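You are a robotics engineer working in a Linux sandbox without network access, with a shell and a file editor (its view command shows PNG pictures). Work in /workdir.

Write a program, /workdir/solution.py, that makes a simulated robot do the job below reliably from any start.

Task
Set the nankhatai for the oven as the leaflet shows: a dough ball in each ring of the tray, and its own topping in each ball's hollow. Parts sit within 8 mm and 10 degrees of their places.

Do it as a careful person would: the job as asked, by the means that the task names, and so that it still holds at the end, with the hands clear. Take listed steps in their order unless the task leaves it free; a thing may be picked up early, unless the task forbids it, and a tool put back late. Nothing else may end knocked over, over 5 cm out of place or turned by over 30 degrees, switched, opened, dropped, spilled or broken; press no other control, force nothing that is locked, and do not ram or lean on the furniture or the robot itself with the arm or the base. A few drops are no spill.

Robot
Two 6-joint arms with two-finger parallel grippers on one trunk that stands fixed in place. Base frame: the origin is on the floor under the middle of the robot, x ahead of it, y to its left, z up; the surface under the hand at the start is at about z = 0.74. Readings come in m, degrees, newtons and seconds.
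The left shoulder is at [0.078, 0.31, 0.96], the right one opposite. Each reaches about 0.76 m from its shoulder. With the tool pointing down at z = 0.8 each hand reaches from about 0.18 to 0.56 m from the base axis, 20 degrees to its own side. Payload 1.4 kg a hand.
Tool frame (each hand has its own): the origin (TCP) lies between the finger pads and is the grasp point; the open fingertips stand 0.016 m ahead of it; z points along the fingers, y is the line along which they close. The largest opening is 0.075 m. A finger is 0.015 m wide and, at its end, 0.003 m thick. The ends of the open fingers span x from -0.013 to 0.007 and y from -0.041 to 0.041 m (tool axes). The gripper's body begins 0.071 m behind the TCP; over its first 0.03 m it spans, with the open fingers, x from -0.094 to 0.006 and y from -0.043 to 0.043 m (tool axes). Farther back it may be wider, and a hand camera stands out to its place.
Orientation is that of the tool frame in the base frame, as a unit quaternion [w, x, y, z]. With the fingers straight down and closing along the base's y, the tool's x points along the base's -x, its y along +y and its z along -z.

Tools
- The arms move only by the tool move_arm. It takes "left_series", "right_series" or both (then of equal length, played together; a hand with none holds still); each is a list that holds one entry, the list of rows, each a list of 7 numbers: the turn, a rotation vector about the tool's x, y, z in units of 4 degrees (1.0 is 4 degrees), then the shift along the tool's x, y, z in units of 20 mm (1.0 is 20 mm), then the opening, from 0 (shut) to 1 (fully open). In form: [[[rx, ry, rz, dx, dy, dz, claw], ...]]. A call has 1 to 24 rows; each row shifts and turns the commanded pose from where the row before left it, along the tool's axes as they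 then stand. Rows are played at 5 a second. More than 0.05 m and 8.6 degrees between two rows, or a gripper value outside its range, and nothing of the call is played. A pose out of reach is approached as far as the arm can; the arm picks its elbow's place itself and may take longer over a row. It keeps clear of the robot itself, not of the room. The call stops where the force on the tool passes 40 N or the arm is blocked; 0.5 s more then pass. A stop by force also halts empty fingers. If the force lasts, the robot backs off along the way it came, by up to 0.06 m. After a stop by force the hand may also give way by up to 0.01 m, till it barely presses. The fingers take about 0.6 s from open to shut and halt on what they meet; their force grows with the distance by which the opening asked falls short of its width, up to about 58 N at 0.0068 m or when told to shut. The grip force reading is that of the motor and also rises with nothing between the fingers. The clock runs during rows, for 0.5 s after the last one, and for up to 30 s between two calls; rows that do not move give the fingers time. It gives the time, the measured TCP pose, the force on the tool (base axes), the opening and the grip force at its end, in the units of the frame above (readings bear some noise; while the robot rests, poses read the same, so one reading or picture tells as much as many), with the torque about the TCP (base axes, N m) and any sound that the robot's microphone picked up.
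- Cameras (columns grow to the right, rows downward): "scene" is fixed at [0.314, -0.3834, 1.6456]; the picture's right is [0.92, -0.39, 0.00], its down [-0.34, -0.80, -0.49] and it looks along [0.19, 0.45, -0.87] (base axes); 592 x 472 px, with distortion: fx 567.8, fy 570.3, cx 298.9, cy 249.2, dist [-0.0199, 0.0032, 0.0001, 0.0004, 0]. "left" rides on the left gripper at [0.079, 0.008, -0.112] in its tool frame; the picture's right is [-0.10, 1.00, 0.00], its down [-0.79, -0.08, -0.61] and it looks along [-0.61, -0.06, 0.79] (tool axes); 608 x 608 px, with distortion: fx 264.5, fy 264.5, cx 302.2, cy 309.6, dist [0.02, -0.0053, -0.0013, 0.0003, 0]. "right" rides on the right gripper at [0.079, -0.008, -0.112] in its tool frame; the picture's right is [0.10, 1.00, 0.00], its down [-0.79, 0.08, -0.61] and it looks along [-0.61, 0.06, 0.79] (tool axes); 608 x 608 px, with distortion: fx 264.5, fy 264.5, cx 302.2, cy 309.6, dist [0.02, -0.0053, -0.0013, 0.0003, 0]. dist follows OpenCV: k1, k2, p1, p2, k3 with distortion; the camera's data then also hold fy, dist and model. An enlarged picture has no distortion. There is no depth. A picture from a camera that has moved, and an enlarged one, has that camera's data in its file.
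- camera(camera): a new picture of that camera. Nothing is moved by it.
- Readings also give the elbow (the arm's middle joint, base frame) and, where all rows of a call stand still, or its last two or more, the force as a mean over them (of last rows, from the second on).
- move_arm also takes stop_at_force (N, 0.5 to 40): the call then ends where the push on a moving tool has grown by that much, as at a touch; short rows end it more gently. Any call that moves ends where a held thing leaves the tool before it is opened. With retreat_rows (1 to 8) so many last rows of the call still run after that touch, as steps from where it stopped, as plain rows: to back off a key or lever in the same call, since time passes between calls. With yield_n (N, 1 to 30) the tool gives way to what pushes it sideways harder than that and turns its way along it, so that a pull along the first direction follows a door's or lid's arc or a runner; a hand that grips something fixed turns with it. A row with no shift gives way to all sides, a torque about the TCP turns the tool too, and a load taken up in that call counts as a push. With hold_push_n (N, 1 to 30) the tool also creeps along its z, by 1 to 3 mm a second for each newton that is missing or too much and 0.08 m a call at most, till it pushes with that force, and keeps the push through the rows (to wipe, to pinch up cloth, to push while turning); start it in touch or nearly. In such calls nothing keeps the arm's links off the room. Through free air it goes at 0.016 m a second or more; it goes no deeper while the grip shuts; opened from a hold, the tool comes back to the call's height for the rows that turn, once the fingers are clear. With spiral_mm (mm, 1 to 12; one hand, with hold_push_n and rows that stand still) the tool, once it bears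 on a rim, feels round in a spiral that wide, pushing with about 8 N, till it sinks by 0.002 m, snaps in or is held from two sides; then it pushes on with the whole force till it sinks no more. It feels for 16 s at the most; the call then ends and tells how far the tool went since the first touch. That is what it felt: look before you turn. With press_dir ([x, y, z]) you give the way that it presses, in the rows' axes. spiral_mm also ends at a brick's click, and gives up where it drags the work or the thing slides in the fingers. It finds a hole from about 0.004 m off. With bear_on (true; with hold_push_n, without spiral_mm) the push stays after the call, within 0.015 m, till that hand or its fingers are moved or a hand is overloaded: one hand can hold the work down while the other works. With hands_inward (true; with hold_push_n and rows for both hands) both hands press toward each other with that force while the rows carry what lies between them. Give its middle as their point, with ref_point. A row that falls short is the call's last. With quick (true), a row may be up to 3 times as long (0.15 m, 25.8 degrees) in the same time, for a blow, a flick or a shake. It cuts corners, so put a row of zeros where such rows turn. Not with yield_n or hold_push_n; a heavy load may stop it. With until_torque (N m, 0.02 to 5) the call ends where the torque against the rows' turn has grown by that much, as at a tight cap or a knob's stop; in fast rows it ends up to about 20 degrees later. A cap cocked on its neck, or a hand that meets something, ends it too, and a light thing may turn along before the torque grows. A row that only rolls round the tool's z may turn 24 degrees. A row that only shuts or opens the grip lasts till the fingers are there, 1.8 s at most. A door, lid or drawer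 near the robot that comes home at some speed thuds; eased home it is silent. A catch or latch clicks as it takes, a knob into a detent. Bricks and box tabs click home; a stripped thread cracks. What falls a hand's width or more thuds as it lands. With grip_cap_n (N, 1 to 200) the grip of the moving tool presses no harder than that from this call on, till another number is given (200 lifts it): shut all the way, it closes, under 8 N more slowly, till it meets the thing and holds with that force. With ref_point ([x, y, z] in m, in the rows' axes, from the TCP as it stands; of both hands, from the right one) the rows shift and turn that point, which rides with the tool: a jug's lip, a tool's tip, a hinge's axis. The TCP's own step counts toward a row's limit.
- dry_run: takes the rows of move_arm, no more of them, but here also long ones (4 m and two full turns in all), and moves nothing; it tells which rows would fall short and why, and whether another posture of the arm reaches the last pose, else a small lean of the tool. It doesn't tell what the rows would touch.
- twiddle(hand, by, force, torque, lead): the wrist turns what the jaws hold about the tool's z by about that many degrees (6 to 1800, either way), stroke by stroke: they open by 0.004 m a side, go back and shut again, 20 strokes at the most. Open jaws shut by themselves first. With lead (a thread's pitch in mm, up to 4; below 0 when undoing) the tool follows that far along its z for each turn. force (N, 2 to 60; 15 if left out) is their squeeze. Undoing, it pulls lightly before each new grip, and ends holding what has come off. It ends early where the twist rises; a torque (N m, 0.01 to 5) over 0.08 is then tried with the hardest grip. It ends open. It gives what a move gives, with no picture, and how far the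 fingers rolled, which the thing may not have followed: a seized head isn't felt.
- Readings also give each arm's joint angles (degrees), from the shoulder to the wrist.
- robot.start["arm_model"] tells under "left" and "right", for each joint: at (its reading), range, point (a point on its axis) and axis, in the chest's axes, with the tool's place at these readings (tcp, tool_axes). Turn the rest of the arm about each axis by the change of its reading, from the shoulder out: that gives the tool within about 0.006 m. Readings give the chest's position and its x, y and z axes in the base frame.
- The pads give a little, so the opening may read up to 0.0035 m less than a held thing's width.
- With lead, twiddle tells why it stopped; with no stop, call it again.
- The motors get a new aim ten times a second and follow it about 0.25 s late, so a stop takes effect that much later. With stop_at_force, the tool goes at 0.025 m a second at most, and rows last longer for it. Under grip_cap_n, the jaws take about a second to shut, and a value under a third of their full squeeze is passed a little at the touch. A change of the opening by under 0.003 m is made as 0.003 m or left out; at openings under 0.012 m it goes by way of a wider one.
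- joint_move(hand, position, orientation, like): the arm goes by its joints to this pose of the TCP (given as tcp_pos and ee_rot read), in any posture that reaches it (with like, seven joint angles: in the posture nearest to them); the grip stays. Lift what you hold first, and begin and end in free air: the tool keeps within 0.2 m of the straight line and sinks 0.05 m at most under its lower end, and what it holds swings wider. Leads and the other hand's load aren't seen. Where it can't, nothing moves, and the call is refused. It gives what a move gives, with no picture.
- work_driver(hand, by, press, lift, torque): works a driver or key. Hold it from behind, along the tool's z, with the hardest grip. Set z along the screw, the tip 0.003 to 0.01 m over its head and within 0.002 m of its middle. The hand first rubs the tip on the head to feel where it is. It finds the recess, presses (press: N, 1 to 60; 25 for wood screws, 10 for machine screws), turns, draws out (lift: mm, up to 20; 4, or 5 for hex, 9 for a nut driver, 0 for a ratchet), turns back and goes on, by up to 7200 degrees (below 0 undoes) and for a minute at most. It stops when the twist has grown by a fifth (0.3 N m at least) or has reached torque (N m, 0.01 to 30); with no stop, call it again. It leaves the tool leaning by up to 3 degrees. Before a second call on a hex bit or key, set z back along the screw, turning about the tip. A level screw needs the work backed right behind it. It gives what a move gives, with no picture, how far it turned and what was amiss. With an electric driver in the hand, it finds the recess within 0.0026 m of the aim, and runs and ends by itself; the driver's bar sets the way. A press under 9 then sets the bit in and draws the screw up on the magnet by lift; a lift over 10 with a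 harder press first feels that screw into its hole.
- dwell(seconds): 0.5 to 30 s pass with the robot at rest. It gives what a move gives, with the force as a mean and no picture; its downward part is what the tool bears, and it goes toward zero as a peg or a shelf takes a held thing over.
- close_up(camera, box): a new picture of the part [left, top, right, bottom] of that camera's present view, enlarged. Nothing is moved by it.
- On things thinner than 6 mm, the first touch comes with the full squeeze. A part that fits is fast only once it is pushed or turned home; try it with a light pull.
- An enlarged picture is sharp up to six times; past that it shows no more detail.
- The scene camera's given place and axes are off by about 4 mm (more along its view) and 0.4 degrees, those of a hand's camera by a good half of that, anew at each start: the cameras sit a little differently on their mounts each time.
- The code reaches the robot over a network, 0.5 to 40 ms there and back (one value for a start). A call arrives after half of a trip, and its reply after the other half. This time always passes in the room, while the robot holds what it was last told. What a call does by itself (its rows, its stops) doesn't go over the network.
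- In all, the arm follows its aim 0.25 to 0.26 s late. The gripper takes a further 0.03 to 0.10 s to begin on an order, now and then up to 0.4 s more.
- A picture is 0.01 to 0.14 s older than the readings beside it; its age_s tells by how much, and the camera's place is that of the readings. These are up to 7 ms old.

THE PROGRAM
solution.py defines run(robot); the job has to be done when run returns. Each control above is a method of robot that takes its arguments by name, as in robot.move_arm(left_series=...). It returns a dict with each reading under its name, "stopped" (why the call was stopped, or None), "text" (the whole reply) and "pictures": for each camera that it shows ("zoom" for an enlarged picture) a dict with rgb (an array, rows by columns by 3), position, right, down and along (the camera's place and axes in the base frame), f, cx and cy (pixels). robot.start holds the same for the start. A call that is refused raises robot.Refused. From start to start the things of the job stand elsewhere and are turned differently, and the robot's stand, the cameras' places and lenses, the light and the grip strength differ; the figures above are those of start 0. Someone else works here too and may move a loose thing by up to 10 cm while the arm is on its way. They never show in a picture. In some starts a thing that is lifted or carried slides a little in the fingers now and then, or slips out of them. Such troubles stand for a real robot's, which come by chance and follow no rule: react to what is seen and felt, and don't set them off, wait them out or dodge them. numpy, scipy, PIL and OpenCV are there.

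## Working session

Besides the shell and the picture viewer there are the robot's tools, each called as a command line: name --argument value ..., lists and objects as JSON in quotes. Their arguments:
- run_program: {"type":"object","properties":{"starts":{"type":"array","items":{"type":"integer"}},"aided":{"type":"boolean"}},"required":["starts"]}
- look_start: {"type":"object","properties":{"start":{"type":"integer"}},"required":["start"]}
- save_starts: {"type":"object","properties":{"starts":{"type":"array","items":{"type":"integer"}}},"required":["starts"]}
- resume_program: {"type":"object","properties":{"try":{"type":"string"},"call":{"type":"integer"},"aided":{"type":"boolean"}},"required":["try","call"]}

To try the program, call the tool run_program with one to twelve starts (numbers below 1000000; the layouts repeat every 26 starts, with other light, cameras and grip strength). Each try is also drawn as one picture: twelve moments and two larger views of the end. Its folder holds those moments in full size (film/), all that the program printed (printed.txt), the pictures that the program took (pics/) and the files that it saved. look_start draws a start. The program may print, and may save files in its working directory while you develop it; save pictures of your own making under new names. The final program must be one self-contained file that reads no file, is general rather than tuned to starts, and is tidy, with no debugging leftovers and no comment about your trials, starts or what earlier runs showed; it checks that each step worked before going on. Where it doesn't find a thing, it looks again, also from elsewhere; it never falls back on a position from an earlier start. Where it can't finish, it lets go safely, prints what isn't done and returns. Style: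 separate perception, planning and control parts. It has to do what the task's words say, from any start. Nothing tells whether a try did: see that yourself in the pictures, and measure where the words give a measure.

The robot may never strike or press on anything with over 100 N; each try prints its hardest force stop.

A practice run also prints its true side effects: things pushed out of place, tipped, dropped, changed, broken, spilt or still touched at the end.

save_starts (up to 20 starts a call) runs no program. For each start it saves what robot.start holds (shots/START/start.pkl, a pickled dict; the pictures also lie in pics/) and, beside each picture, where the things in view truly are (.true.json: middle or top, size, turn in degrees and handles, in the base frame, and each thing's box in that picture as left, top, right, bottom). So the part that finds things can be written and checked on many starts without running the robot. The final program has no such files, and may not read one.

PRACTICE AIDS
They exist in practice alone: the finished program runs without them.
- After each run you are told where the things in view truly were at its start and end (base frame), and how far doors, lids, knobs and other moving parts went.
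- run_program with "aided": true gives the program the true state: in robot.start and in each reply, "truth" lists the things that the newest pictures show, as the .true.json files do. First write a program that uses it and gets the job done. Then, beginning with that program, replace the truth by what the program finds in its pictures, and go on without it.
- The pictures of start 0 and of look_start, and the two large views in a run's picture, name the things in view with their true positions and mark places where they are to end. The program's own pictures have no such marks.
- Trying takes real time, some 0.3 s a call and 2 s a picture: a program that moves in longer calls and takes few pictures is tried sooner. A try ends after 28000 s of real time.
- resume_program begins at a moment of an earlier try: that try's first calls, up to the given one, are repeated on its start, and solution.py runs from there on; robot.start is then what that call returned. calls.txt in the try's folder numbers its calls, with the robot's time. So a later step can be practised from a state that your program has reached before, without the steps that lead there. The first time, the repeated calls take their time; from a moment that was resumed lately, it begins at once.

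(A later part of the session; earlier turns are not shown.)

run_program --starts '[162,163,164,165,166,167,168,169,170,171,172,173]'

```text
start 162: the program ran to its end; ended at 3659 s after 1935 calls; force stops 0; side effects: none; picture: runs/036_start162/film.png
truly, at the start (base frame, m): lined oven tray middle [0.54, 0.125, 0.746], turned -90.0 degrees; cardamom dough ball middle [0.54, 0.384, 0.756], turned -131.0 degrees; whole almond middle [0.518, -0.049, 0.752], turned 20.0 degrees; cardamom dough ball middle [0.609, 0.346, 0.756], turned -90.0 degrees; whole almond middle [0.575, -0.1, 0.752], turned 93.0 degrees; cardamom dough ball middle [0.461, 0.494, 0.756], turned -90.0 degrees; whole almond middle [0.595, -0.211, 0.752], turned -1.0 degrees; rose dough ball middle [0.52, 0.525, 0.756], turned -7.0 degrees; candied cherry middle [0.431, -0.051, 0.755], turned -140.0 degrees; rose dough ball middle [0.534, 0.455, 0.756], turned -127.0 degrees; candied cherry middle [0.494, -0.157, 0.755], turned 55.0 degrees; rose dough ball middle [0.609, 0.42, 0.756], turned -90.0 degrees; candied cherry middle [0.421, -0.204, 0.755], turned 30.0 degrees; cocoa dough ball middle [0.622, 0.482, 0.756], turned -7.0 degrees; pistachio kernel middle [0.563, -0.21, 0.753], turned -87.0 degrees; cocoa dough ball middle [0.43, 0.334, 0.756], turned -32.0 degrees
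truly, at the end (base frame, m): lined oven tray middle [0.54, 0.125, 0.746], turned -90.0 degrees; cardamom dough ball middle [0.606, 0.125, 0.752], turned 138.0 degrees; whole almond middle [0.609, 0.126, 0.762], turned -85.0 degrees; cardamom dough ball middle [0.609, 0.039, 0.752], turned -166.0 degrees; whole almond middle [0.607, 0.211, 0.762], turned -90.0 degrees; cardamom dough ball middle [0.608, 0.21, 0.752], turned -87.0 degrees; whole almond middle [0.608, 0.04, 0.762], turned -89.0 degrees; rose dough ball middle [0.54, 0.21, 0.752], turned -40.0 degrees; candied cherry middle [0.538, 0.207, 0.764], turned -110.0 degrees; rose dough ball middle [0.539, 0.124, 0.752], turned -23.0 degrees; candied cherry middle [0.54, 0.04, 0.764], turned 100.0 degrees; rose dough ball middle [0.539, 0.04, 0.752], turned -104.0 degrees; candied cherry middle [0.54, 0.124, 0.764], turned 118.0 degrees; cocoa dough ball middle [0.471, 0.04, 0.752], turned -84.0 degrees; pistachio kernel middle [0.474, 0.125, 0.762], turned -91.0 degrees; cocoa dough ball middle [0.47, 0.209, 0.752], turned -67.0 degrees
all parts are in place

start 163: the program ran to its end; ended at 2080 s after 1083 calls; force stops 0; side effects: none; picture: runs/036_start163/film.png
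truly, at the start (base frame, m): lined oven tray middle [0.55, 0.078, 0.746], turned -178.0 degrees; cardamom dough ball middle [0.481, 0.433, 0.756], turned 158.0 degrees; whole almond middle [0.569, -0.255, 0.752], turned 116.0 degrees; cardamom dough ball middle [0.586, 0.288, 0.756], turned -54.0 degrees; whole almond middle [0.619, -0.249, 0.752], turned -131.0 degrees; cardamom dough ball middle [0.653, 0.284, 0.756], turned -95.0 degrees; whole almond middle [0.593, -0.116, 0.752], turned 56.0 degrees; rose dough ball middle [0.427, 0.308, 0.755], turned 176.0 degrees; candied cherry middle [0.5, -0.151, 0.755], turned 118.0 degrees; rose dough ball middle [0.553, 0.443, 0.756], turned -93.0 degrees; candied cherry middle [0.507, -0.302, 0.755], turned 165.0 degrees; rose dough ball middle [0.596, 0.356, 0.756], turned -114.0 degrees; candied cherry middle [0.652, -0.19, 0.747], turned -63.0 degrees; cocoa dough ball middle [0.627, 0.439, 0.756], turned -93.0 degrees; pistachio kernel middle [0.405, -0.294, 0.746], turned 61.0 degrees; cocoa dough ball middle [0.506, 0.332, 0.756], turned -5.0 degrees
truly, at the end (base frame, m): lined oven tray middle [0.55, 0.078, 0.746], turned -178.0 degrees; cardamom dough ball middle [0.639, 0.013, 0.752], turned 99.0 degrees; whole almond middle [0.467, 0.006, 0.762], turned -178.0 degrees; cardamom dough ball middle [0.467, 0.007, 0.752], turned -114.0 degrees; whole almond middle [0.639, 0.012, 0.762], turned -178.0 degrees; cardamom dough ball middle [0.554, 0.011, 0.752], turned -91.0 degrees; whole almond middle [0.552, 0.013, 0.762], turned -179.0 degrees; rose dough ball middle [0.466, 0.077, 0.752], turned 38.0 degrees; candied cherry middle [0.553, 0.076, 0.764], turned 164.0 degrees; rose dough ball middle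 [0.636, 0.082, 0.752], turned -88.0 degrees; candied cherry middle [0.635, 0.082, 0.764], turned -42.0 degrees; rose dough ball middle [0.551, 0.077, 0.752], turned 175.0 degrees; candied cherry middle [0.464, 0.074, 0.764], turned 165.0 degrees; cocoa dough ball middle [0.632, 0.15, 0.752], turned -152.0 degrees; pistachio kernel middle [0.464, 0.142, 0.762], turned -174.0 degrees; cocoa dough ball middle [0.463, 0.144, 0.752], turned 161.0 degrees
all parts are in place

start 164: the program ran to its end; ended at 1521 s after 815 calls; force stops 0; side effects: none; picture: runs/036_start164/film.png
truly, at the start (base frame, m): lined oven tray middle [0.54, 0.125, 0.746], turned -90.0 degrees; cardamom dough ball middle [0.536, 0.421, 0.756], turned -88.0 degrees; whole almond middle [0.49, -0.073, 0.752], turned 100.0 degrees; cardamom dough ball middle [0.629, 0.326, 0.756], turned -98.0 degrees; whole almond middle [0.538, -0.162, 0.752], turned 155.0 degrees; cardamom dough ball middle [0.413, 0.489, 0.755], turned -31.0 degrees; whole almond middle [0.616, -0.127, 0.752], turned 72.0 degrees; rose dough ball middle [0.465, 0.344, 0.756], turned -88.0 degrees; candied cherry middle [0.483, -0.194, 0.755], turned 2.0 degrees; rose dough ball middle [0.539, 0.527, 0.756], turned 68.0 degrees; candied cherry middle [0.415, -0.13, 0.747], turned 49.0 degrees; rose dough ball middle [0.61, 0.424, 0.756], turned -88.0 degrees; candied cherry middle [0.615, -0.044, 0.749], turned 2.0 degrees; cocoa dough ball middle [0.629, 0.516, 0.756], turned 159.0 degrees; pistachio kernel middle [0.548, -0.252, 0.745], turned -1.0 degrees; cocoa dough ball middle [0.455, 0.399, 0.756], turned -172.0 degrees
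truly, at the end (base frame, m): lined oven tray middle [0.54, 0.125, 0.746], turned -90.0 degrees; cardamom dough ball middle [0.609, 0.125, 0.752], turned -70.0 degrees; whole almond middle [0.608, 0.209, 0.762], turned -87.0 degrees; cardamom dough ball middle [0.608, 0.041, 0.752], turned -128.0 degrees; whole almond middle [0.609, 0.126, 0.762], turned -90.0 degrees; cardamom dough ball middle [0.608, 0.21, 0.752], turned -141.0 degrees; whole almond middle [0.606, 0.04, 0.762], turned -93.0 degrees; rose dough ball middle [0.54, 0.211, 0.752], turned -105.0 degrees; candied cherry middle [0.54, 0.124, 0.764], turned 31.0 degrees; rose dough ball middle [0.54, 0.124, 0.752], turned 161.0 degrees; candied cherry middle [0.541, 0.042, 0.764], turned 78.0 degrees; rose dough ball middle [0.541, 0.041, 0.752], turned -104.0 degrees; candied cherry middle [0.539, 0.211, 0.764], turned -178.0 degrees; cocoa dough ball middle [0.471, 0.041, 0.752], turned 82.0 degrees; pistachio kernel middle [0.473, 0.211, 0.762], turned -90.0 degrees; cocoa dough ball middle [0.472, 0.21, 0.752], turned 158.0 degrees
all parts are in place

start 165: the program ran to its end; ended at 2659 s after 1367 calls; force stops 0; side effects: none; picture: runs/036_start165/film.png
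truly, at the start (base frame, m): lined oven tray middle [0.527, 0.126, 0.746], turned -91.0 degrees; cardamom dough ball middle [0.535, 0.42, 0.756], turned -90.0 degrees; whole almond middle [0.448, -0.25, 0.752], turned 91.0 degrees; cardamom dough ball middle [0.656, 0.344, 0.754], turned -48.0 degrees; whole almond middle [0.502, -0.213, 0.752], turned -62.0 degrees; cardamom dough ball middle [0.421, 0.503, 0.756], turned 173.0 degrees; whole almond middle [0.489, -0.162, 0.752], turned 148.0 degrees; rose dough ball middle [0.431, 0.364, 0.756], turned 6.0 degrees; candied cherry middle [0.571, -0.034, 0.747], turned -26.0 degrees; rose dough ball middle [0.551, 0.492, 0.756], turned 133.0 degrees; candied cherry middle [0.528, -0.159, 0.755], turned 59.0 degrees; rose dough ball middle [0.609, 0.42, 0.756], turned -90.0 degrees; candied cherry middle [0.462, -0.072, 0.755], turned -18.0 degrees; cocoa dough ball middle [0.621, 0.488, 0.756], turned 108.0 degrees; pistachio kernel middle [0.569, -0.25, 0.753], turned -175.0 degrees; cocoa dough ball middle [0.433, 0.431, 0.756], turned -4.0 degrees
truly, at the end (base frame, m): lined oven tray middle [0.527, 0.126, 0.746], turned -91.0 degrees; cardamom dough ball middle [0.594, 0.124, 0.752], turned 84.0 degrees; whole almond middle [0.599, 0.209, 0.762], turned -93.0 degrees; cardamom dough ball middle [0.592, 0.041, 0.752], turned -58.0 degrees; whole almond middle [0.591, 0.039, 0.762], turned -91.0 degrees; cardamom dough ball middle [0.595, 0.21, 0.752], turned -82.0 degrees; whole almond middle [0.597, 0.123, 0.762], turned -93.0 degrees; rose dough ball middle [0.53, 0.211, 0.752], turned -11.0 degrees; candied cherry middle [0.526, 0.125, 0.764], turned -137.0 degrees; rose dough ball middle [0.527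, 0.126, 0.752], turned -137.0 degrees; candied cherry middle [0.525, 0.04, 0.764], turned 27.0 degrees; rose dough ball middle [0.524, 0.042, 0.752], turned -121.0 degrees; candied cherry middle [0.529, 0.213, 0.764], turned 26.0 degrees; cocoa dough ball middle [0.459, 0.128, 0.752], turned 79.0 degrees; pistachio kernel middle [0.455, 0.044, 0.762], turned -85.0 degrees; cocoa dough ball middle [0.461, 0.214, 0.752], turned 71.0 degrees
all parts are in place

start 166: the program ran to its end; ended at 1584 s after 812 calls; force stops 0; side effects: none; picture: runs/036_start166/film.png
truly, at the start (base frame, m): lined oven tray middle [0.531, 0.072, 0.746], turned -90.0 degrees; cardamom dough ball middle [0.524, 0.389, 0.756], turned -15.0 degrees; whole almond middle [0.617, -0.206, 0.752], turned -37.0 degrees; cardamom dough ball middle [0.599, 0.268, 0.756], turned -146.0 degrees; whole almond middle [0.542, -0.204, 0.752], turned -39.0 degrees; cardamom dough ball middle [0.422, 0.469, 0.756], turned 167.0 degrees; whole almond middle [0.446, -0.301, 0.746], turned 2.0 degrees; rose dough ball middle [0.428, 0.267, 0.756], turned 5.0 degrees; candied cherry middle [0.467, -0.175, 0.755], turned -69.0 degrees; rose dough ball middle [0.521, 0.463, 0.756], turned -135.0 degrees; candied cherry middle [0.394, -0.227, 0.747], turned 90.0 degrees; rose dough ball middle [0.598, 0.39, 0.756], turned -90.0 degrees; candied cherry middle [0.641, -0.157, 0.747], turned 62.0 degrees; cocoa dough ball middle [0.648, 0.473, 0.756], turned 138.0 degrees; pistachio kernel middle [0.607, -0.28, 0.753], turned -82.0 degrees; cocoa dough ball middle [0.461, 0.37, 0.756], turned -90.0 degrees
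truly, at the end (base frame, m): lined oven tray middle [0.531, 0.072, 0.746], turned -90.0 degrees; cardamom dough ball middle [0.6, 0.069, 0.752], turned -158.0 degrees; whole almond middle [0.6, 0.067, 0.762], turned -90.0 degrees; cardamom dough ball middle [0.598, -0.015, 0.752], turned 153.0 degrees; whole almond middle [0.597, -0.017, 0.762], turned -90.0 degrees; cardamom dough ball middle [0.6, 0.156, 0.752], turned 152.0 degrees; whole almond middle [0.6, 0.157, 0.762], turned -90.0 degrees; rose dough ball middle [0.531, 0.157, 0.752], turned -161.0 degrees; candied cherry middle [0.536, 0.07, 0.764], turned -129.0 degrees; rose dough ball middle [0.533, 0.071, 0.752], turned 44.0 degrees; candied cherry middle [0.53, 0.159, 0.764], turned 21.0 degrees; rose dough ball middle [0.531, -0.013, 0.752], turned -169.0 degrees; candied cherry middle [0.532, -0.012, 0.764], turned -141.0 degrees; cocoa dough ball middle [0.461, -0.014, 0.752], turned 80.0 degrees; pistachio kernel middle [0.463, 0.071, 0.762], turned -91.0 degrees; cocoa dough ball middle [0.464, 0.156, 0.752], turned -168.0 degrees
all parts are in place

start 167: the program ran to its end; ended at 1742 s after 902 calls; force stops 0; side effects: none; picture: runs/036_start167/film.png
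truly, at the start (base frame, m): lined oven tray middle [0.516, 0.183, 0.746], turned -91.0 degrees; cardamom dough ball middle [0.531, 0.461, 0.756], turned -90.0 degrees; whole almond middle [0.45, -0.024, 0.752], turned 110.0 degrees; cardamom dough ball middle [0.608, 0.422, 0.756], turned 18.0 degrees; whole almond middle [0.562, -0.148, 0.752], turned -84.0 degrees; cardamom dough ball middle [0.437, 0.525, 0.756], turned -114.0 degrees; whole almond middle [0.517, -0.116, 0.752], turned 27.0 degrees; rose dough ball middle [0.457, 0.386, 0.756], turned -90.0 degrees; candied cherry middle [0.493, 0.006, 0.747], turned -127.0 degrees; rose dough ball middle [0.53, 0.535, 0.756], turned -90.0 degrees; candied cherry middle [0.574, 0.019, 0.747], turned 46.0 degrees; rose dough ball middle [0.622, 0.492, 0.756], turned -86.0 degrees; candied cherry middle [0.398, -0.098, 0.747], turned 16.0 degrees; cocoa dough ball middle [0.633, 0.556, 0.756], turned -97.0 degrees; pistachio kernel middle [0.606, -0.17, 0.753], turned 130.0 degrees; cocoa dough ball middle [0.457, 0.46, 0.756], turned -90.0 degrees
truly, at the end (base frame, m): lined oven tray middle [0.516, 0.183, 0.746], turned -91.0 degrees; cardamom dough ball middle [0.585, 0.182, 0.752], turned -134.0 degrees; whole almond middle [0.585, 0.268, 0.762], turned -91.0 degrees; cardamom dough ball middle [0.582, 0.099, 0.752], turned -10.0 degrees; whole almond middle [0.583, 0.098, 0.762], turned -90.0 degrees; cardamom dough ball middle [0.584, 0.268, 0.752], turned -145.0 degrees; whole almond middle [0.587, 0.182, 0.762], turned -90.0 degrees; rose dough ball middle [0.517, 0.269, 0.752], turned 105.0 degrees; candied cherry middle [0.514, 0.183, 0.764], turned 37.0 degrees; rose dough ball middle [0.516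, 0.183, 0.752], turned 0.0 degrees; candied cherry middle [0.514, 0.097, 0.764], turned 83.0 degrees; rose dough ball middle [0.514, 0.097, 0.752], turned -86.0 degrees; candied cherry middle [0.516, 0.269, 0.764], turned -70.0 degrees; cocoa dough ball middle [0.445, 0.099, 0.752], turned -112.0 degrees; pistachio kernel middle [0.444, 0.1, 0.762], turned -90.0 degrees; cocoa dough ball middle [0.447, 0.269, 0.752], turned -114.0 degrees
all parts are in place

start 168: the program ran to its end; ended at 1527 s after 782 calls; force stops 0; side effects: none; picture: runs/036_start168/film.png
truly, at the start (base frame, m): lined oven tray middle [0.554, 0.231, 0.746], turned -89.0 degrees; cardamom dough ball middle [0.524, 0.49, 0.756], turned 68.0 degrees; whole almond middle [0.433, 0.016, 0.752], turned -92.0 degrees; cardamom dough ball middle [0.594, 0.426, 0.756], turned -66.0 degrees; whole almond middle [0.433, -0.068, 0.752], turned 92.0 degrees; cardamom dough ball middle [0.445, 0.63, 0.756], turned -18.0 degrees; whole almond middle [0.589, -0.05, 0.752], turned -145.0 degrees; rose dough ball middle [0.454, 0.429, 0.756], turned 2.0 degrees; candied cherry middle [0.533, 0.071, 0.747], turned 45.0 degrees; rose dough ball middle [0.522, 0.615, 0.756], turned -23.0 degrees; candied cherry middle [0.529, -0.112, 0.755], turned 72.0 degrees; rose dough ball middle [0.619, 0.507, 0.756], turned 109.0 degrees; candied cherry middle [0.589, 0.01, 0.755], turned -53.0 degrees; cocoa dough ball middle [0.609, 0.594, 0.756], turned -90.0 degrees; pistachio kernel middle [0.455, 0.054, 0.745], turned 144.0 degrees; cocoa dough ball middle [0.423, 0.542, 0.756], turned 132.0 degrees
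truly, at the end (base frame, m): lined oven tray middle [0.554, 0.231, 0.746], turned -89.0 degrees; cardamom dough ball middle [0.623, 0.148, 0.752], turned 60.0 degrees; whole almond middle [0.62, 0.233, 0.762], turned -89.0 degrees; cardamom dough ball middle [0.621, 0.233, 0.752], turned -66.0 degrees; whole almond middle [0.624, 0.317, 0.762], turned -89.0 degrees; cardamom dough ball middle [0.621, 0.318, 0.752], turned -17.0 degrees; whole almond middle [0.624, 0.148, 0.762], turned -89.0 degrees; rose dough ball middle [0.551, 0.316, 0.752], turned 1.0 degrees; candied cherry middle [0.548, 0.317, 0.764], turned -158.0 degrees; rose dough ball middle [0.554, 0.232, 0.752], turned -39.0 degrees; candied cherry middle [0.555, 0.148, 0.764], turned 164.0 degrees; rose dough ball middle [0.554, 0.148, 0.752], turned 80.0 degrees; candied cherry middle [0.553, 0.232, 0.764], turned -37.0 degrees; cocoa dough ball middle [0.487, 0.146, 0.752], turned -136.0 degrees; pistachio kernel middle [0.486, 0.145, 0.762], turned -86.0 degrees; cocoa dough ball middle [0.484, 0.314, 0.752], turned 106.0 degrees
all parts are in place

start 169: the program ran to its end; ended at 1753 s after 915 calls; force stops 0; side effects: none; picture: runs/036_start169/film.png
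truly, at the start (base frame, m): lined oven tray middle [0.52, 0.221, 0.746], turned -90.0 degrees; cardamom dough ball middle [0.548, 0.52, 0.756], turned -84.0 degrees; whole almond middle [0.462, -0.066, 0.752], turned 9.0 degrees; cardamom dough ball middle [0.629, 0.454, 0.756], turned -84.0 degrees; whole almond middle [0.433, -0.003, 0.752], turned 99.0 degrees; cardamom dough ball middle [0.529, 0.595, 0.756], turned -115.0 degrees; whole almond middle [0.604, -0.016, 0.752], turned -132.0 degrees; rose dough ball middle [0.444, 0.436, 0.756], turned -153.0 degrees; candied cherry middle [0.539, -0.124, 0.755], turned -167.0 degrees; rose dough ball middle [0.429, 0.524, 0.756], turned -4.0 degrees; candied cherry middle [0.5, -0.105, 0.755], turned -78.0 degrees; rose dough ball middle [0.622, 0.528, 0.756], turned -84.0 degrees; candied cherry middle [0.558, -0.048, 0.755], turned 143.0 degrees; cocoa dough ball middle [0.615, 0.601, 0.756], turned -84.0 degrees; pistachio kernel middle [0.372, -0.125, 0.745], turned 86.0 degrees; cocoa dough ball middle [0.491, 0.52, 0.756], turned 8.0 degrees
truly, at the end (base frame, m): lined oven tray middle [0.52, 0.221, 0.746], turned -90.0 degrees; cardamom dough ball middle [0.587, 0.221, 0.752], turned -144.0 degrees; whole almond middle [0.586, 0.222, 0.762], turned -90.0 degrees; cardamom dough ball middle [0.586, 0.137, 0.752], turned -144.0 degrees; whole almond middle [0.587, 0.307, 0.762], turned -89.0 degrees; cardamom dough ball middle [0.587, 0.307, 0.752], turned -126.0 degrees; whole almond middle [0.586, 0.137, 0.762], turned -90.0 degrees; rose dough ball middle [0.519, 0.222, 0.752], turned 145.0 degrees; candied cherry middle [0.52, 0.307, 0.764], turned -122.0 degrees; rose dough ball middle [0.521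, 0.307, 0.752], turned 101.0 degrees; candied cherry middle [0.516, 0.136, 0.764], turned -63.0 degrees; rose dough ball middle [0.516, 0.137, 0.752], turned -129.0 degrees; candied cherry middle [0.519, 0.221, 0.764], turned 174.0 degrees; cocoa dough ball middle [0.45, 0.136, 0.752], turned -98.0 degrees; pistachio kernel middle [0.45, 0.137, 0.762], turned -90.0 degrees; cocoa dough ball middle [0.451, 0.308, 0.752], turned -7.0 degrees
all parts are in place

start 170: the program ran to its end; ended at 1814 s after 948 calls; force stops 0; side effects: none; picture: runs/036_start170/film.png
truly, at the start (base frame, m): lined oven tray middle [0.54, 0.125, 0.746], turned -90.0 degrees; cardamom dough ball middle [0.553, 0.413, 0.756], turned -79.0 degrees; whole almond middle [0.433, -0.092, 0.752], turned 159.0 degrees; cardamom dough ball middle [0.63, 0.446, 0.756], turned 110.0 degrees; whole almond middle [0.605, -0.128, 0.752], turned -158.0 degrees; cardamom dough ball middle [0.421, 0.527, 0.756], turned 133.0 degrees; whole almond middle [0.413, -0.264, 0.744], turned 119.0 degrees; rose dough ball middle [0.425, 0.352, 0.756], turned 40.0 degrees; candied cherry middle [0.459, -0.153, 0.755], turned -49.0 degrees; rose dough ball middle [0.493, 0.522, 0.756], turned 169.0 degrees; candied cherry middle [0.441, -0.212, 0.755], turned 117.0 degrees; rose dough ball middle [0.492, 0.405, 0.756], turned -7.0 degrees; candied cherry middle [0.639, -0.204, 0.748], turned -59.0 degrees; cocoa dough ball middle [0.593, 0.511, 0.756], turned 96.0 degrees; pistachio kernel middle [0.562, -0.168, 0.753], turned 92.0 degrees; cocoa dough ball middle [0.43, 0.42, 0.756], turned -15.0 degrees
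truly, at the end (base frame, m): lined oven tray middle [0.54, 0.125, 0.746], turned -90.0 degrees; cardamom dough ball middle [0.608, 0.125, 0.752], turned -79.0 degrees; whole almond middle [0.608, 0.21, 0.762], turned -89.0 degrees; cardamom dough ball middle [0.608, 0.04, 0.752], turned 47.0 degrees; whole almond middle [0.609, 0.125, 0.762], turned -90.0 degrees; cardamom dough ball middle [0.608, 0.21, 0.752], turned -125.0 degrees; whole almond middle [0.608, 0.042, 0.762], turned -90.0 degrees; rose dough ball middle [0.54, 0.21, 0.752], turned -124.0 degrees; candied cherry middle [0.539, 0.124, 0.764], turned -6.0 degrees; rose dough ball middle [0.541, 0.04, 0.752], turned 109.0 degrees; candied cherry middle [0.542, 0.04, 0.764], turned 102.0 degrees; rose dough ball middle [0.54, 0.124, 0.752], turned 98.0 degrees; candied cherry middle [0.54, 0.21, 0.764], turned 144.0 degrees; cocoa dough ball middle [0.472, 0.124, 0.752], turned 49.0 degrees; pistachio kernel middle [0.474, 0.041, 0.762], turned -89.0 degrees; cocoa dough ball middle [0.471, 0.212, 0.752], turned -47.0 degrees
all parts are in place

start 171: the program ran to its end; ended at 1872 s after 953 calls; force stops 0; side effects: none; picture: runs/036_start171/film.png
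truly, at the start (base frame, m): lined oven tray middle [0.533, 0.13, 0.746], turned -87.0 degrees; cardamom dough ball middle [0.552, 0.434, 0.756], turned 112.0 degrees; whole almond middle [0.51, -0.236, 0.752], turned 103.0 degrees; cardamom dough ball middle [0.618, 0.347, 0.756], turned -90.0 degrees; whole almond middle [0.598, -0.037, 0.744], turned -5.0 degrees; cardamom dough ball middle [0.463, 0.52, 0.756], turned -105.0 degrees; whole almond middle [0.425, -0.156, 0.752], turned 125.0 degrees; rose dough ball middle [0.422, 0.34, 0.754], turned -71.0 degrees; candied cherry middle [0.475, -0.116, 0.755], turned -41.0 degrees; rose dough ball middle [0.545, 0.495, 0.756], turned -90.0 degrees; candied cherry middle [0.518, -0.186, 0.755], turned 154.0 degrees; rose dough ball middle [0.618, 0.421, 0.756], turned -90.0 degrees; candied cherry middle [0.544, -0.272, 0.748], turned 139.0 degrees; cocoa dough ball middle [0.627, 0.517, 0.756], turned 99.0 degrees; pistachio kernel middle [0.513, -0.099, 0.753], turned -178.0 degrees; cocoa dough ball middle [0.473, 0.44, 0.756], turned 126.0 degrees
truly, at the end (base frame, m): lined oven tray middle [0.533, 0.13, 0.746], turned -87.0 degrees; cardamom dough ball middle [0.601, 0.134, 0.752], turned 117.0 degrees; whole almond middle [0.602, 0.134, 0.762], turned -94.0 degrees; cardamom dough ball middle [0.607, 0.049, 0.752], turned -147.0 degrees; whole almond middle [0.607, 0.051, 0.762], turned -86.0 degrees; cardamom dough ball middle [0.598, 0.223, 0.752], turned -18.0 degrees; whole almond middle [0.598, 0.222, 0.762], turned -86.0 degrees; rose dough ball middle [0.527, 0.215, 0.752], turned -178.0 degrees; candied cherry middle [0.539, 0.044, 0.764], turned -68.0 degrees; rose dough ball middle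 [0.533, 0.129, 0.752], turned -131.0 degrees; candied cherry middle [0.526, 0.216, 0.764], turned -165.0 degrees; rose dough ball middle [0.538, 0.045, 0.752], turned -179.0 degrees; candied cherry middle [0.538, 0.13, 0.764], turned -26.0 degrees; cocoa dough ball middle [0.469, 0.041, 0.752], turned 56.0 degrees; pistachio kernel middle [0.468, 0.04, 0.762], turned -89.0 degrees; cocoa dough ball middle [0.458, 0.209, 0.752], turned -66.0 degrees
all parts are in place

start 172: the program ran to its end; ended at 1542 s after 812 calls; force stops 0; side effects: none; picture: runs/036_start172/film.png
truly, at the start (base frame, m): lined oven tray middle [0.507, 0.25, 0.746], turned -96.0 degrees; cardamom dough ball middle [0.532, 0.542, 0.756], turned -90.0 degrees; whole almond middle [0.484, -0.069, 0.752], turned 84.0 degrees; cardamom dough ball middle [0.626, 0.47, 0.756], turned 88.0 degrees; whole almond middle [0.482, -0.134, 0.752], turned -135.0 degrees; cardamom dough ball middle [0.447, 0.627, 0.756], turned -101.0 degrees; whole almond middle [0.617, -0.04, 0.752], turned 25.0 degrees; rose dough ball middle [0.42, 0.461, 0.756], turned 123.0 degrees; candied cherry middle [0.45, -0.083, 0.755], turned -14.0 degrees; rose dough ball middle [0.533, 0.616, 0.756], turned -90.0 degrees; candied cherry middle [0.441, -0.045, 0.755], turned 124.0 degrees; rose dough ball middle [0.652, 0.545, 0.755], turned 167.0 degrees; candied cherry middle [0.555, -0.175, 0.747], turned -69.0 degrees; cocoa dough ball middle [0.607, 0.615, 0.756], turned -90.0 degrees; pistachio kernel middle [0.512, 0.036, 0.753], turned -14.0 degrees; cocoa dough ball middle [0.458, 0.542, 0.756], turned -90.0 degrees
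truly, at the end (base frame, m): lined oven tray middle [0.507, 0.25, 0.746], turned -96.0 degrees; cardamom dough ball middle [0.564, 0.158, 0.752], turned -139.0 degrees; whole almond middle [0.566, 0.158, 0.762], turned -96.0 degrees; cardamom dough ball middle [0.585, 0.327, 0.752], turned 98.0 degrees; whole almond middle [0.576, 0.241, 0.762], turned -96.0 degrees; cardamom dough ball middle [0.576, 0.242, 0.752], turned -152.0 degrees; whole almond middle [0.585, 0.327, 0.762], turned -99.0 degrees; rose dough ball middle [0.508, 0.25, 0.752], turned -81.0 degrees; candied cherry middle [0.519, 0.334, 0.764], turned 40.0 degrees; rose dough ball middle [0.517, 0.334, 0.752], turned -129.0 degrees; candied cherry middle [0.509, 0.249, 0.764], turned -53.0 degrees; rose dough ball middle [0.498, 0.163, 0.752], turned 101.0 degrees; candied cherry middle [0.499, 0.163, 0.764], turned 75.0 degrees; cocoa dough ball middle [0.429, 0.173, 0.752], turned -98.0 degrees; pistachio kernel middle [0.437, 0.256, 0.762], turned -95.0 degrees; cocoa dough ball middle [0.438, 0.257, 0.752], turned -140.0 degrees
all parts are in place

start 173: the program ran to its end; ended at 1714 s after 902 calls; force stops 0; side effects: none; picture: runs/036_start173/film.png
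truly, at the start (base frame, m): lined oven tray middle [0.54, 0.125, 0.746], turned -90.0 degrees; cardamom dough ball middle [0.535, 0.42, 0.756], turned -90.0 degrees; whole almond middle [0.514, -0.175, 0.752], turned 87.0 degrees; cardamom dough ball middle [0.64, 0.344, 0.756], turned -78.0 degrees; whole almond middle [0.495, -0.233, 0.752], turned 162.0 degrees; cardamom dough ball middle [0.461, 0.494, 0.756], turned -90.0 degrees; whole almond middle [0.541, -0.066, 0.752], turned -33.0 degrees; rose dough ball middle [0.461, 0.346, 0.756], turned -90.0 degrees; candied cherry middle [0.487, -0.031, 0.747], turned 170.0 degrees; rose dough ball middle [0.535, 0.494, 0.756], turned -90.0 degrees; candied cherry middle [0.451, -0.209, 0.755], turned 170.0 degrees; rose dough ball middle [0.609, 0.42, 0.756], turned -90.0 degrees; candied cherry middle [0.553, -0.159, 0.755], turned 7.0 degrees; cocoa dough ball middle [0.631, 0.482, 0.756], turned 99.0 degrees; pistachio kernel middle [0.602, -0.062, 0.753], turned 75.0 degrees; cocoa dough ball middle [0.449, 0.411, 0.756], turned -73.0 degrees
truly, at the end (base frame, m): lined oven tray middle [0.54, 0.125, 0.746], turned -90.0 degrees; cardamom dough ball middle [0.609, 0.126, 0.752], turned -67.0 degrees; whole almond middle [0.608, 0.127, 0.762], turned -89.0 degrees; cardamom dough ball middle [0.607, 0.039, 0.752], turned -142.0 degrees; whole almond middle [0.606, 0.21, 0.762], turned -91.0 degrees; cardamom dough ball middle [0.607, 0.211, 0.752], turned 14.0 degrees; whole almond middle [0.608, 0.038, 0.762], turned -85.0 degrees; rose dough ball middle [0.538, 0.21, 0.752], turned 72.0 degrees; candied cherry middle [0.536, 0.209, 0.764], turned 25.0 degrees; rose dough ball middle [0.54, 0.125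, 0.752], turned 12.0 degrees; candied cherry middle [0.542, 0.125, 0.764], turned 142.0 degrees; rose dough ball middle [0.539, 0.041, 0.752], turned -134.0 degrees; candied cherry middle [0.538, 0.043, 0.764], turned -22.0 degrees; cocoa dough ball middle [0.473, 0.039, 0.752], turned 38.0 degrees; pistachio kernel middle [0.473, 0.212, 0.762], turned -90.0 degrees; cocoa dough ball middle [0.473, 0.21, 0.752], turned -12.0 degrees
all parts are in place
```

```bash
cd /workdir; ls runs/036_start162 runs/036_start162/film | head -40; python -c "
from PIL import Image
print(Image.open('runs/036_start162/film.png').size)
import glob
for f in sorted(glob.glob('runs/036_start162/film/*')): print(f, Image.open(f).size) if f.endswith('png') else None
"; cat dev/brief.sh; dev/brief.sh 036 | cut -c1-220 | head -60
```

```text
runs/036_start162:
calls.txt
film
film.png
log.pkl
pics
printed.txt
solution.py
trace.txt

runs/036_start162/film:
00_0s.png
01_77s.png
02_190s.png
03_302s.png
04_587s.png
05_915s.png
06_1255s.png
07_1720s.png
08_2357s.png
09_2750s.png
10_3217s.png
11_3659s.png
(1280, 1000)
runs/036_start162/film/00_0s.png (640, 400)
runs/036_start162/film/01_77s.png (640, 400)
runs/036_start162/film/02_190s.png (640, 400)
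runs/036_start162/film/03_302s.png (640, 400)
runs/036_start162/film/04_587s.png (640, 400)
runs/036_start162/film/05_915s.png (640, 400)
runs/036_start162/film/06_1255s.png (640, 400)
runs/036_start162/film/07_1720s.png (640, 400)
runs/036_start162/film/08_2357s.png (640, 400)
runs/036_start162/film/09_2750s.png (640, 400)
runs/036_start162/film/10_3217s.png (640, 400)
runs/036_start162/film/11_3659s.png (640, 400)
#!/bin/bash
# only the unusual lines of a trace, with the plan before them
grep -nE 'PLAN NONE|FAILED|STOPPED|SOUND|MIRAGE|GONE|CHANGED|ADAPT|BAD|no outline|settle False|survey|tray|ring None$|real|TWIST|CLEAR|TRAY|LOST|REVIEW|calls ([6-9]|[0-9][0-9])' /workdir/runs/$1/trace.txt | sed 's/  */ /g' | cut -c1-${2:-170}grep: /workdir/runs/036/trace.txt: No such file or directory
```

View /workdir/runs/036_start163/film.png

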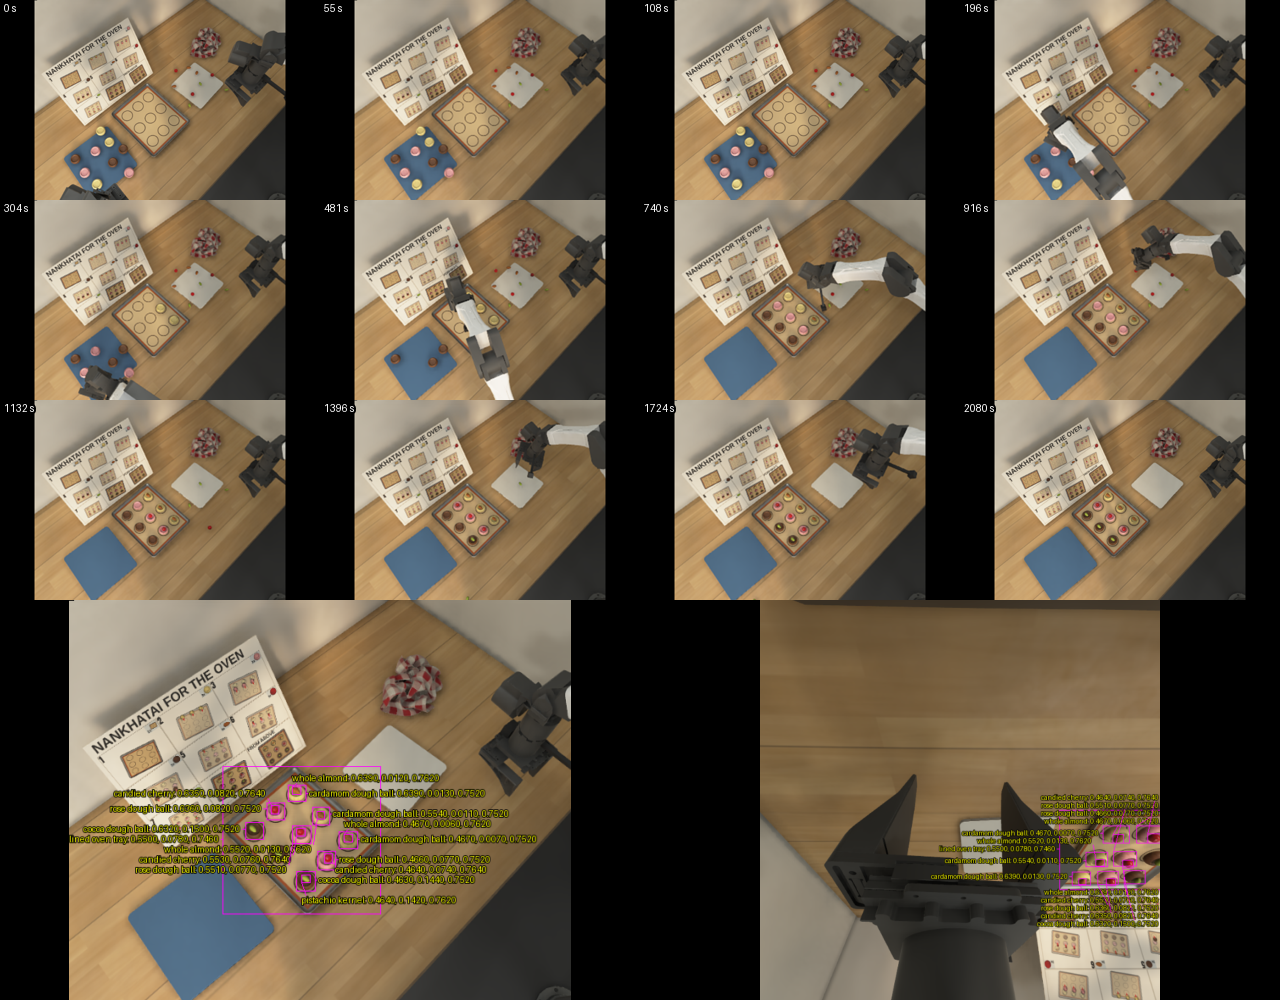

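```bash
cd /workdir; cat src/d_percept.py
```

```text
# ======================================================================================
# Perception
# ======================================================================================

class Picture:
    """A picture together with its camera's pose."""

    def __init__(self, data, pose=None, cast=None):
        self.rgb = np.asarray(data["rgb"], np.float32)
        self.cast = cast        # the liner's tint as this camera sees it
        self.focal = np.array([data["f"], data.get("fy", data["f"])])
        self.centre = np.array([data["cx"], data["cy"]])
        self.distortion = np.array(data.get("dist", np.zeros(5)), float)
        if pose is None:
            axes = np.array([data["right"], data["down"], data["along"]], float).T
            pose = frame(Rotation.from_matrix(axes).as_matrix(), data["position"])
        self.pose = pose

    def project(self, points):
        """Pixels (column, row) of points."""
        local = apply(inverse(self.pose), points)
        x, y = np.moveaxis(local[..., :2] / np.maximum(local[..., 2:], 1e-3), -1, 0)
        k1, k2, p1, p2, k3 = self.distortion
        r2 = np.minimum(x * x + y * y, 4)
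        gain = 1 + r2 * (k1 + r2 * (k2 + r2 * k3))
        return self.centre + self.focal * np.stack([x * gain + 2 * p1 * x * y + p2 * (r2 + 2 * x * x),
                                                    y * gain + 2 * p2 * x * y + p1 * (r2 + 2 * y * y)], -1)

    def sample(self, points):
        """Colours at a two-dimensional array of points; black outside the picture."""
        return cv2.remap(self.rgb, self.project(points).astype(np.float32), None, cv2.INTER_LINEAR)

    @property
    def eye(self):
        return self.pose[:3, 3]


class Grid:
    """Square cells over a part of the table; rows run along x and columns along y."""

    def __init__(self, low, high, cell=MM):
        self.low, self.cell = np.array(low, float), cell
        self.shape = tuple(np.ceil((np.array(high) - self.low) / cell).astype(int))

    def points(self, z):
        cells = np.stack(np.indices(self.shape), -1)
        return np.dstack([self.place(cells), np.full(self.shape, z)])

    def place(self, cells):
        return self.low + self.cell * np.asarray(cells)

    def cells(self, points):
        cells = np.rint((points[..., :2] - self.low) / self.cell).astype(int)
        return np.clip(cells[..., 0], 0, self.shape[0] - 1), np.clip(cells[..., 1], 0, self.shape[1] - 1)


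def disc(radius):
    """A round kernel; the radius is in pixels."""
    steps = np.arange(-int(radius), int(radius) + 1)
    return (np.hypot(steps[:, None], steps) <= radius + 0.01).astype(np.uint8)


def band_mean(image, inner, outer):
    """The mean of an image over the ring between two radii (pixels) round every pixel."""
    steps = np.arange(-int(outer), int(outer) + 1)
    radius = np.hypot(steps[:, None], steps)
    kernel = ((radius >= inner) & (radius <= outer)).astype(np.float32)
    return cv2.filter2D(image.astype(np.float32), -1, kernel / kernel.sum(), borderType=cv2.BORDER_CONSTANT)


def tray_pose(x, y, yaw):
    """The tray's frame on the liner. It looks alike after a half turn: its x is taken to the right."""
    return frame(turn(2, wrap(yaw + 100 * DEG, np.pi) - 100 * DEG), [x, y, LINER_Z])


def search_tray(picture, expected=None):
    """The rough pose of the tray by its printed rings, and how many of them show."""
    grid = Grid((0.28, -0.3), (0.76, 0.58))
    view = picture.sample(grid.points(LINER_Z))
    paper = cv2.morphologyEx(view, cv2.MORPH_CLOSE, disc(4))
    ink = np.clip(5 * (1 - view[..., 0] / (paper[..., 0] + 1)) - 0.5, 0, 1) * (paper[..., 0] > 1.15 * paper[..., 2])
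    radius = RING_RADIUS / grid.cell
    rings = 3 * band_mean(ink, radius - 3, radius + 3) - 3 * band_mean(ink, radius + 5, radius + 10)
    rings = np.clip(cv2.GaussianBlur(cv2.dilate(rings, disc(5)), (0, 0), 3), 0, 0.6)[::2, ::2] / 0.6
    padded = np.pad(rings, 60)
    places = grid.points(LINER_Z)[::2, ::2]
    doubt = 0 if expected is None else (length(places - expected[:3, 3]) / 0.06) ** 2
    best = (-np.inf, 0, None)
    for yaw in DEG * np.arange(-180, 0, 2):
        steps = 60 + np.rint(RINGS @ turn(2, yaw).T / (2 * grid.cell)).astype(int)
        count = sum(padded[i:i + rings.shape[0], j:j + rings.shape[1]] for i, j, _ in steps)
        score = count - doubt
        if expected is not None:
            score = score - (wrap(yaw - bearing(expected[:3, 0]), np.pi) / (15 * DEG)) ** 2
        cell = np.unravel_index(score.argmax(), score.shape)
        if score[cell] > best[0]:
            best = (score[cell], count[cell], tray_pose(*places[cell][:2], yaw))
    return best[2], best[1]


def trace_rings(picture, tray, reach):
    """Points on the printed rings, searched for within `reach` of where the tray's pose puts them.

    Gives their rays in the camera's frame, their rings' numbers and the pixels to a metre there.
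    """
    offsets = np.linspace(-reach, reach, 41)
    spokes = heading(np.linspace(0, 2 * np.pi, 48, endpoint=False))
    lines = RINGS[:, None, None] + spokes[None, :, None] * (RING_RADIUS + offsets)[:, None]
    lines = apply(tray, lines.reshape(-1, len(offsets), 3))
    colours = picture.sample(lines)
    light = colours[..., 0] + colours[..., 1]
    inside, outside, darkest = light[:, :4].mean(1), light[:, -4:].mean(1), light.min(1)
    paper = np.minimum(inside, outside)
    ink = np.maximum((0.75 * paper + 0.25 * darkest)[:, None] - light, 0) + 1e-9
    middle = ink @ offsets / ink.sum(1)
    spread = np.sqrt((ink * (offsets - middle[:, None]) ** 2).sum(1) / ink.sum(1))
    scale = length(picture.project(lines[:, -1]) - picture.project(lines[:, 0])) / (2 * reach)
    good = ((darkest < 0.8 * paper) & (abs(inside - outside) < 0.15 * paper) & (paper > 100)
            & (spread < np.hypot(0.9 * MM, 0.6 / np.maximum(scale, 1))) & (scale > 300)
            & (colours[:, 0, 0] > 1.15 * colours[:, 0, 2]))
    points = lines[:, 0] + (lines[:, -1] - lines[:, 0]) * ((middle + reach) / (2 * reach))[:, None]
    return apply(inverse(picture.pose), points[good]), np.nonzero(good)[0] // len(spokes), scale[good]


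def fit_rings(picture, tray, camera_doubt):
    """The camera's pose that makes the picture show the rings on `tray`, with its covariance, or None.

    `camera_doubt` gives six spreads by which the picture's own pose may be off.
    """
    given, change = picture.pose, np.zeros(6)
    centres = apply(tray, RINGS)
    for reach in MM * np.array([8, 8, 4, 3, 3]):
        picture.pose = nudged(given, change * camera_doubt)
        rays, numbers, scale = trace_rings(picture, tray, reach)
        picture.pose = given

        def misfit(trial):
            camera = nudged(given, trial * camera_doubt)
            way = rays @ camera[:3, :3].T
            points = camera[:3, 3] + way * ((LINER_Z - camera[2, 3]) / way[:, 2:])
            return np.r_[(length(points - centres[numbers]) - RING_RADIUS) * scale / 0.4, trial]

        fit = least_squares(misfit, change, loss="soft_l1")
        if len(rays) >= 25:     # balls in the rings leave few points with bare liner far to both sides
            change = fit.x
    if len(rays) < 40 or np.median(abs(fit.fun)) > 0.8 or (np.bincount(numbers) >= 6).sum() < 3:
        return None
    covariance = np.linalg.inv(fit.jac.T @ fit.jac) * np.outer(camera_doubt, camera_doubt)
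    return nudged(given, change * camera_doubt), covariance


def repeats(tray):
    """The tray's poses a whole ring away, at which a part of the pattern looks the same."""
    return [shifted(tray, tray[:3, :3] @ step) for step in RINGS if step.any()]


def best_repeat(picture, tray):
    """Of a pose that fits the pattern and its repeats, the one at which most of the rings show."""
    return max([tray, *repeats(tray)],
               key=lambda pose: len(trace_rings(picture, pose, 4 * MM)[0]) + 15 * (pose is tray))


def sight_camera(picture, tray):
    """The pose of a camera that may be some degrees off, measured on the rings of the tray."""
    seen, count = search_tray(picture, tray)
    if count < 2.5:
        return None
    if seen[:3, 0] @ tray[:3, 0] < 0:
        seen = seen @ frame(turn(2, np.pi))
    for _ in range(3):
        picture.pose = tray @ inverse(seen) @ picture.pose
        fit = fit_rings(picture, tray, np.r_[[40 * MM] * 3, [8 * DEG] * 3])
        if fit is None:
            break
        picture.pose = fit[0]
        seen = best_repeat(picture, tray)
        if seen is tray:
            return fit
    return None


def measure_tray(picture, guess):
    """The tray's pose as a well-placed camera sees it near a guess, or None."""
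    fit = fit_rings(picture, guess, np.r_[[10 * MM] * 2, 3 * MM, [0.3 * DEG] * 2, 3 * DEG])
    if fit is None:
        return None
    seen = picture.pose @ inverse(fit[0]) @ guess
    return frame(turn(2, bearing(seen[:3, 0])), at_height(picture.eye, seen[:3, 3], LINER_Z))


def find_tray(picture, expected=None, rings=5.0):
    """The tray's pose if at least so many of its rings show in the picture of a well-placed camera, or None."""
    guess, count = search_tray(picture, expected)
    return measure_tray(picture, guess) if count >= rings else None


def is_same_tray(tray, other):
    return (length(tray[:3, 3] - other[:3, 3]) < 4 * MM
            and abs(wrap(bearing(tray[:3, 0]) - bearing(other[:3, 0]), np.pi)) < 2 * DEG)


def has_moved(picture, tray):
    """Whether a picture that may show only a few of the rings tells that the tray is no longer at this pose."""
    seen = find_tray(picture, tray, 2.5)
    if seen is None or is_same_tray(seen, tray):
        return False
    return not any(is_same_tray(seen, pose) for pose in repeats(tray)) or best_repeat(picture, tray) is not tray
```

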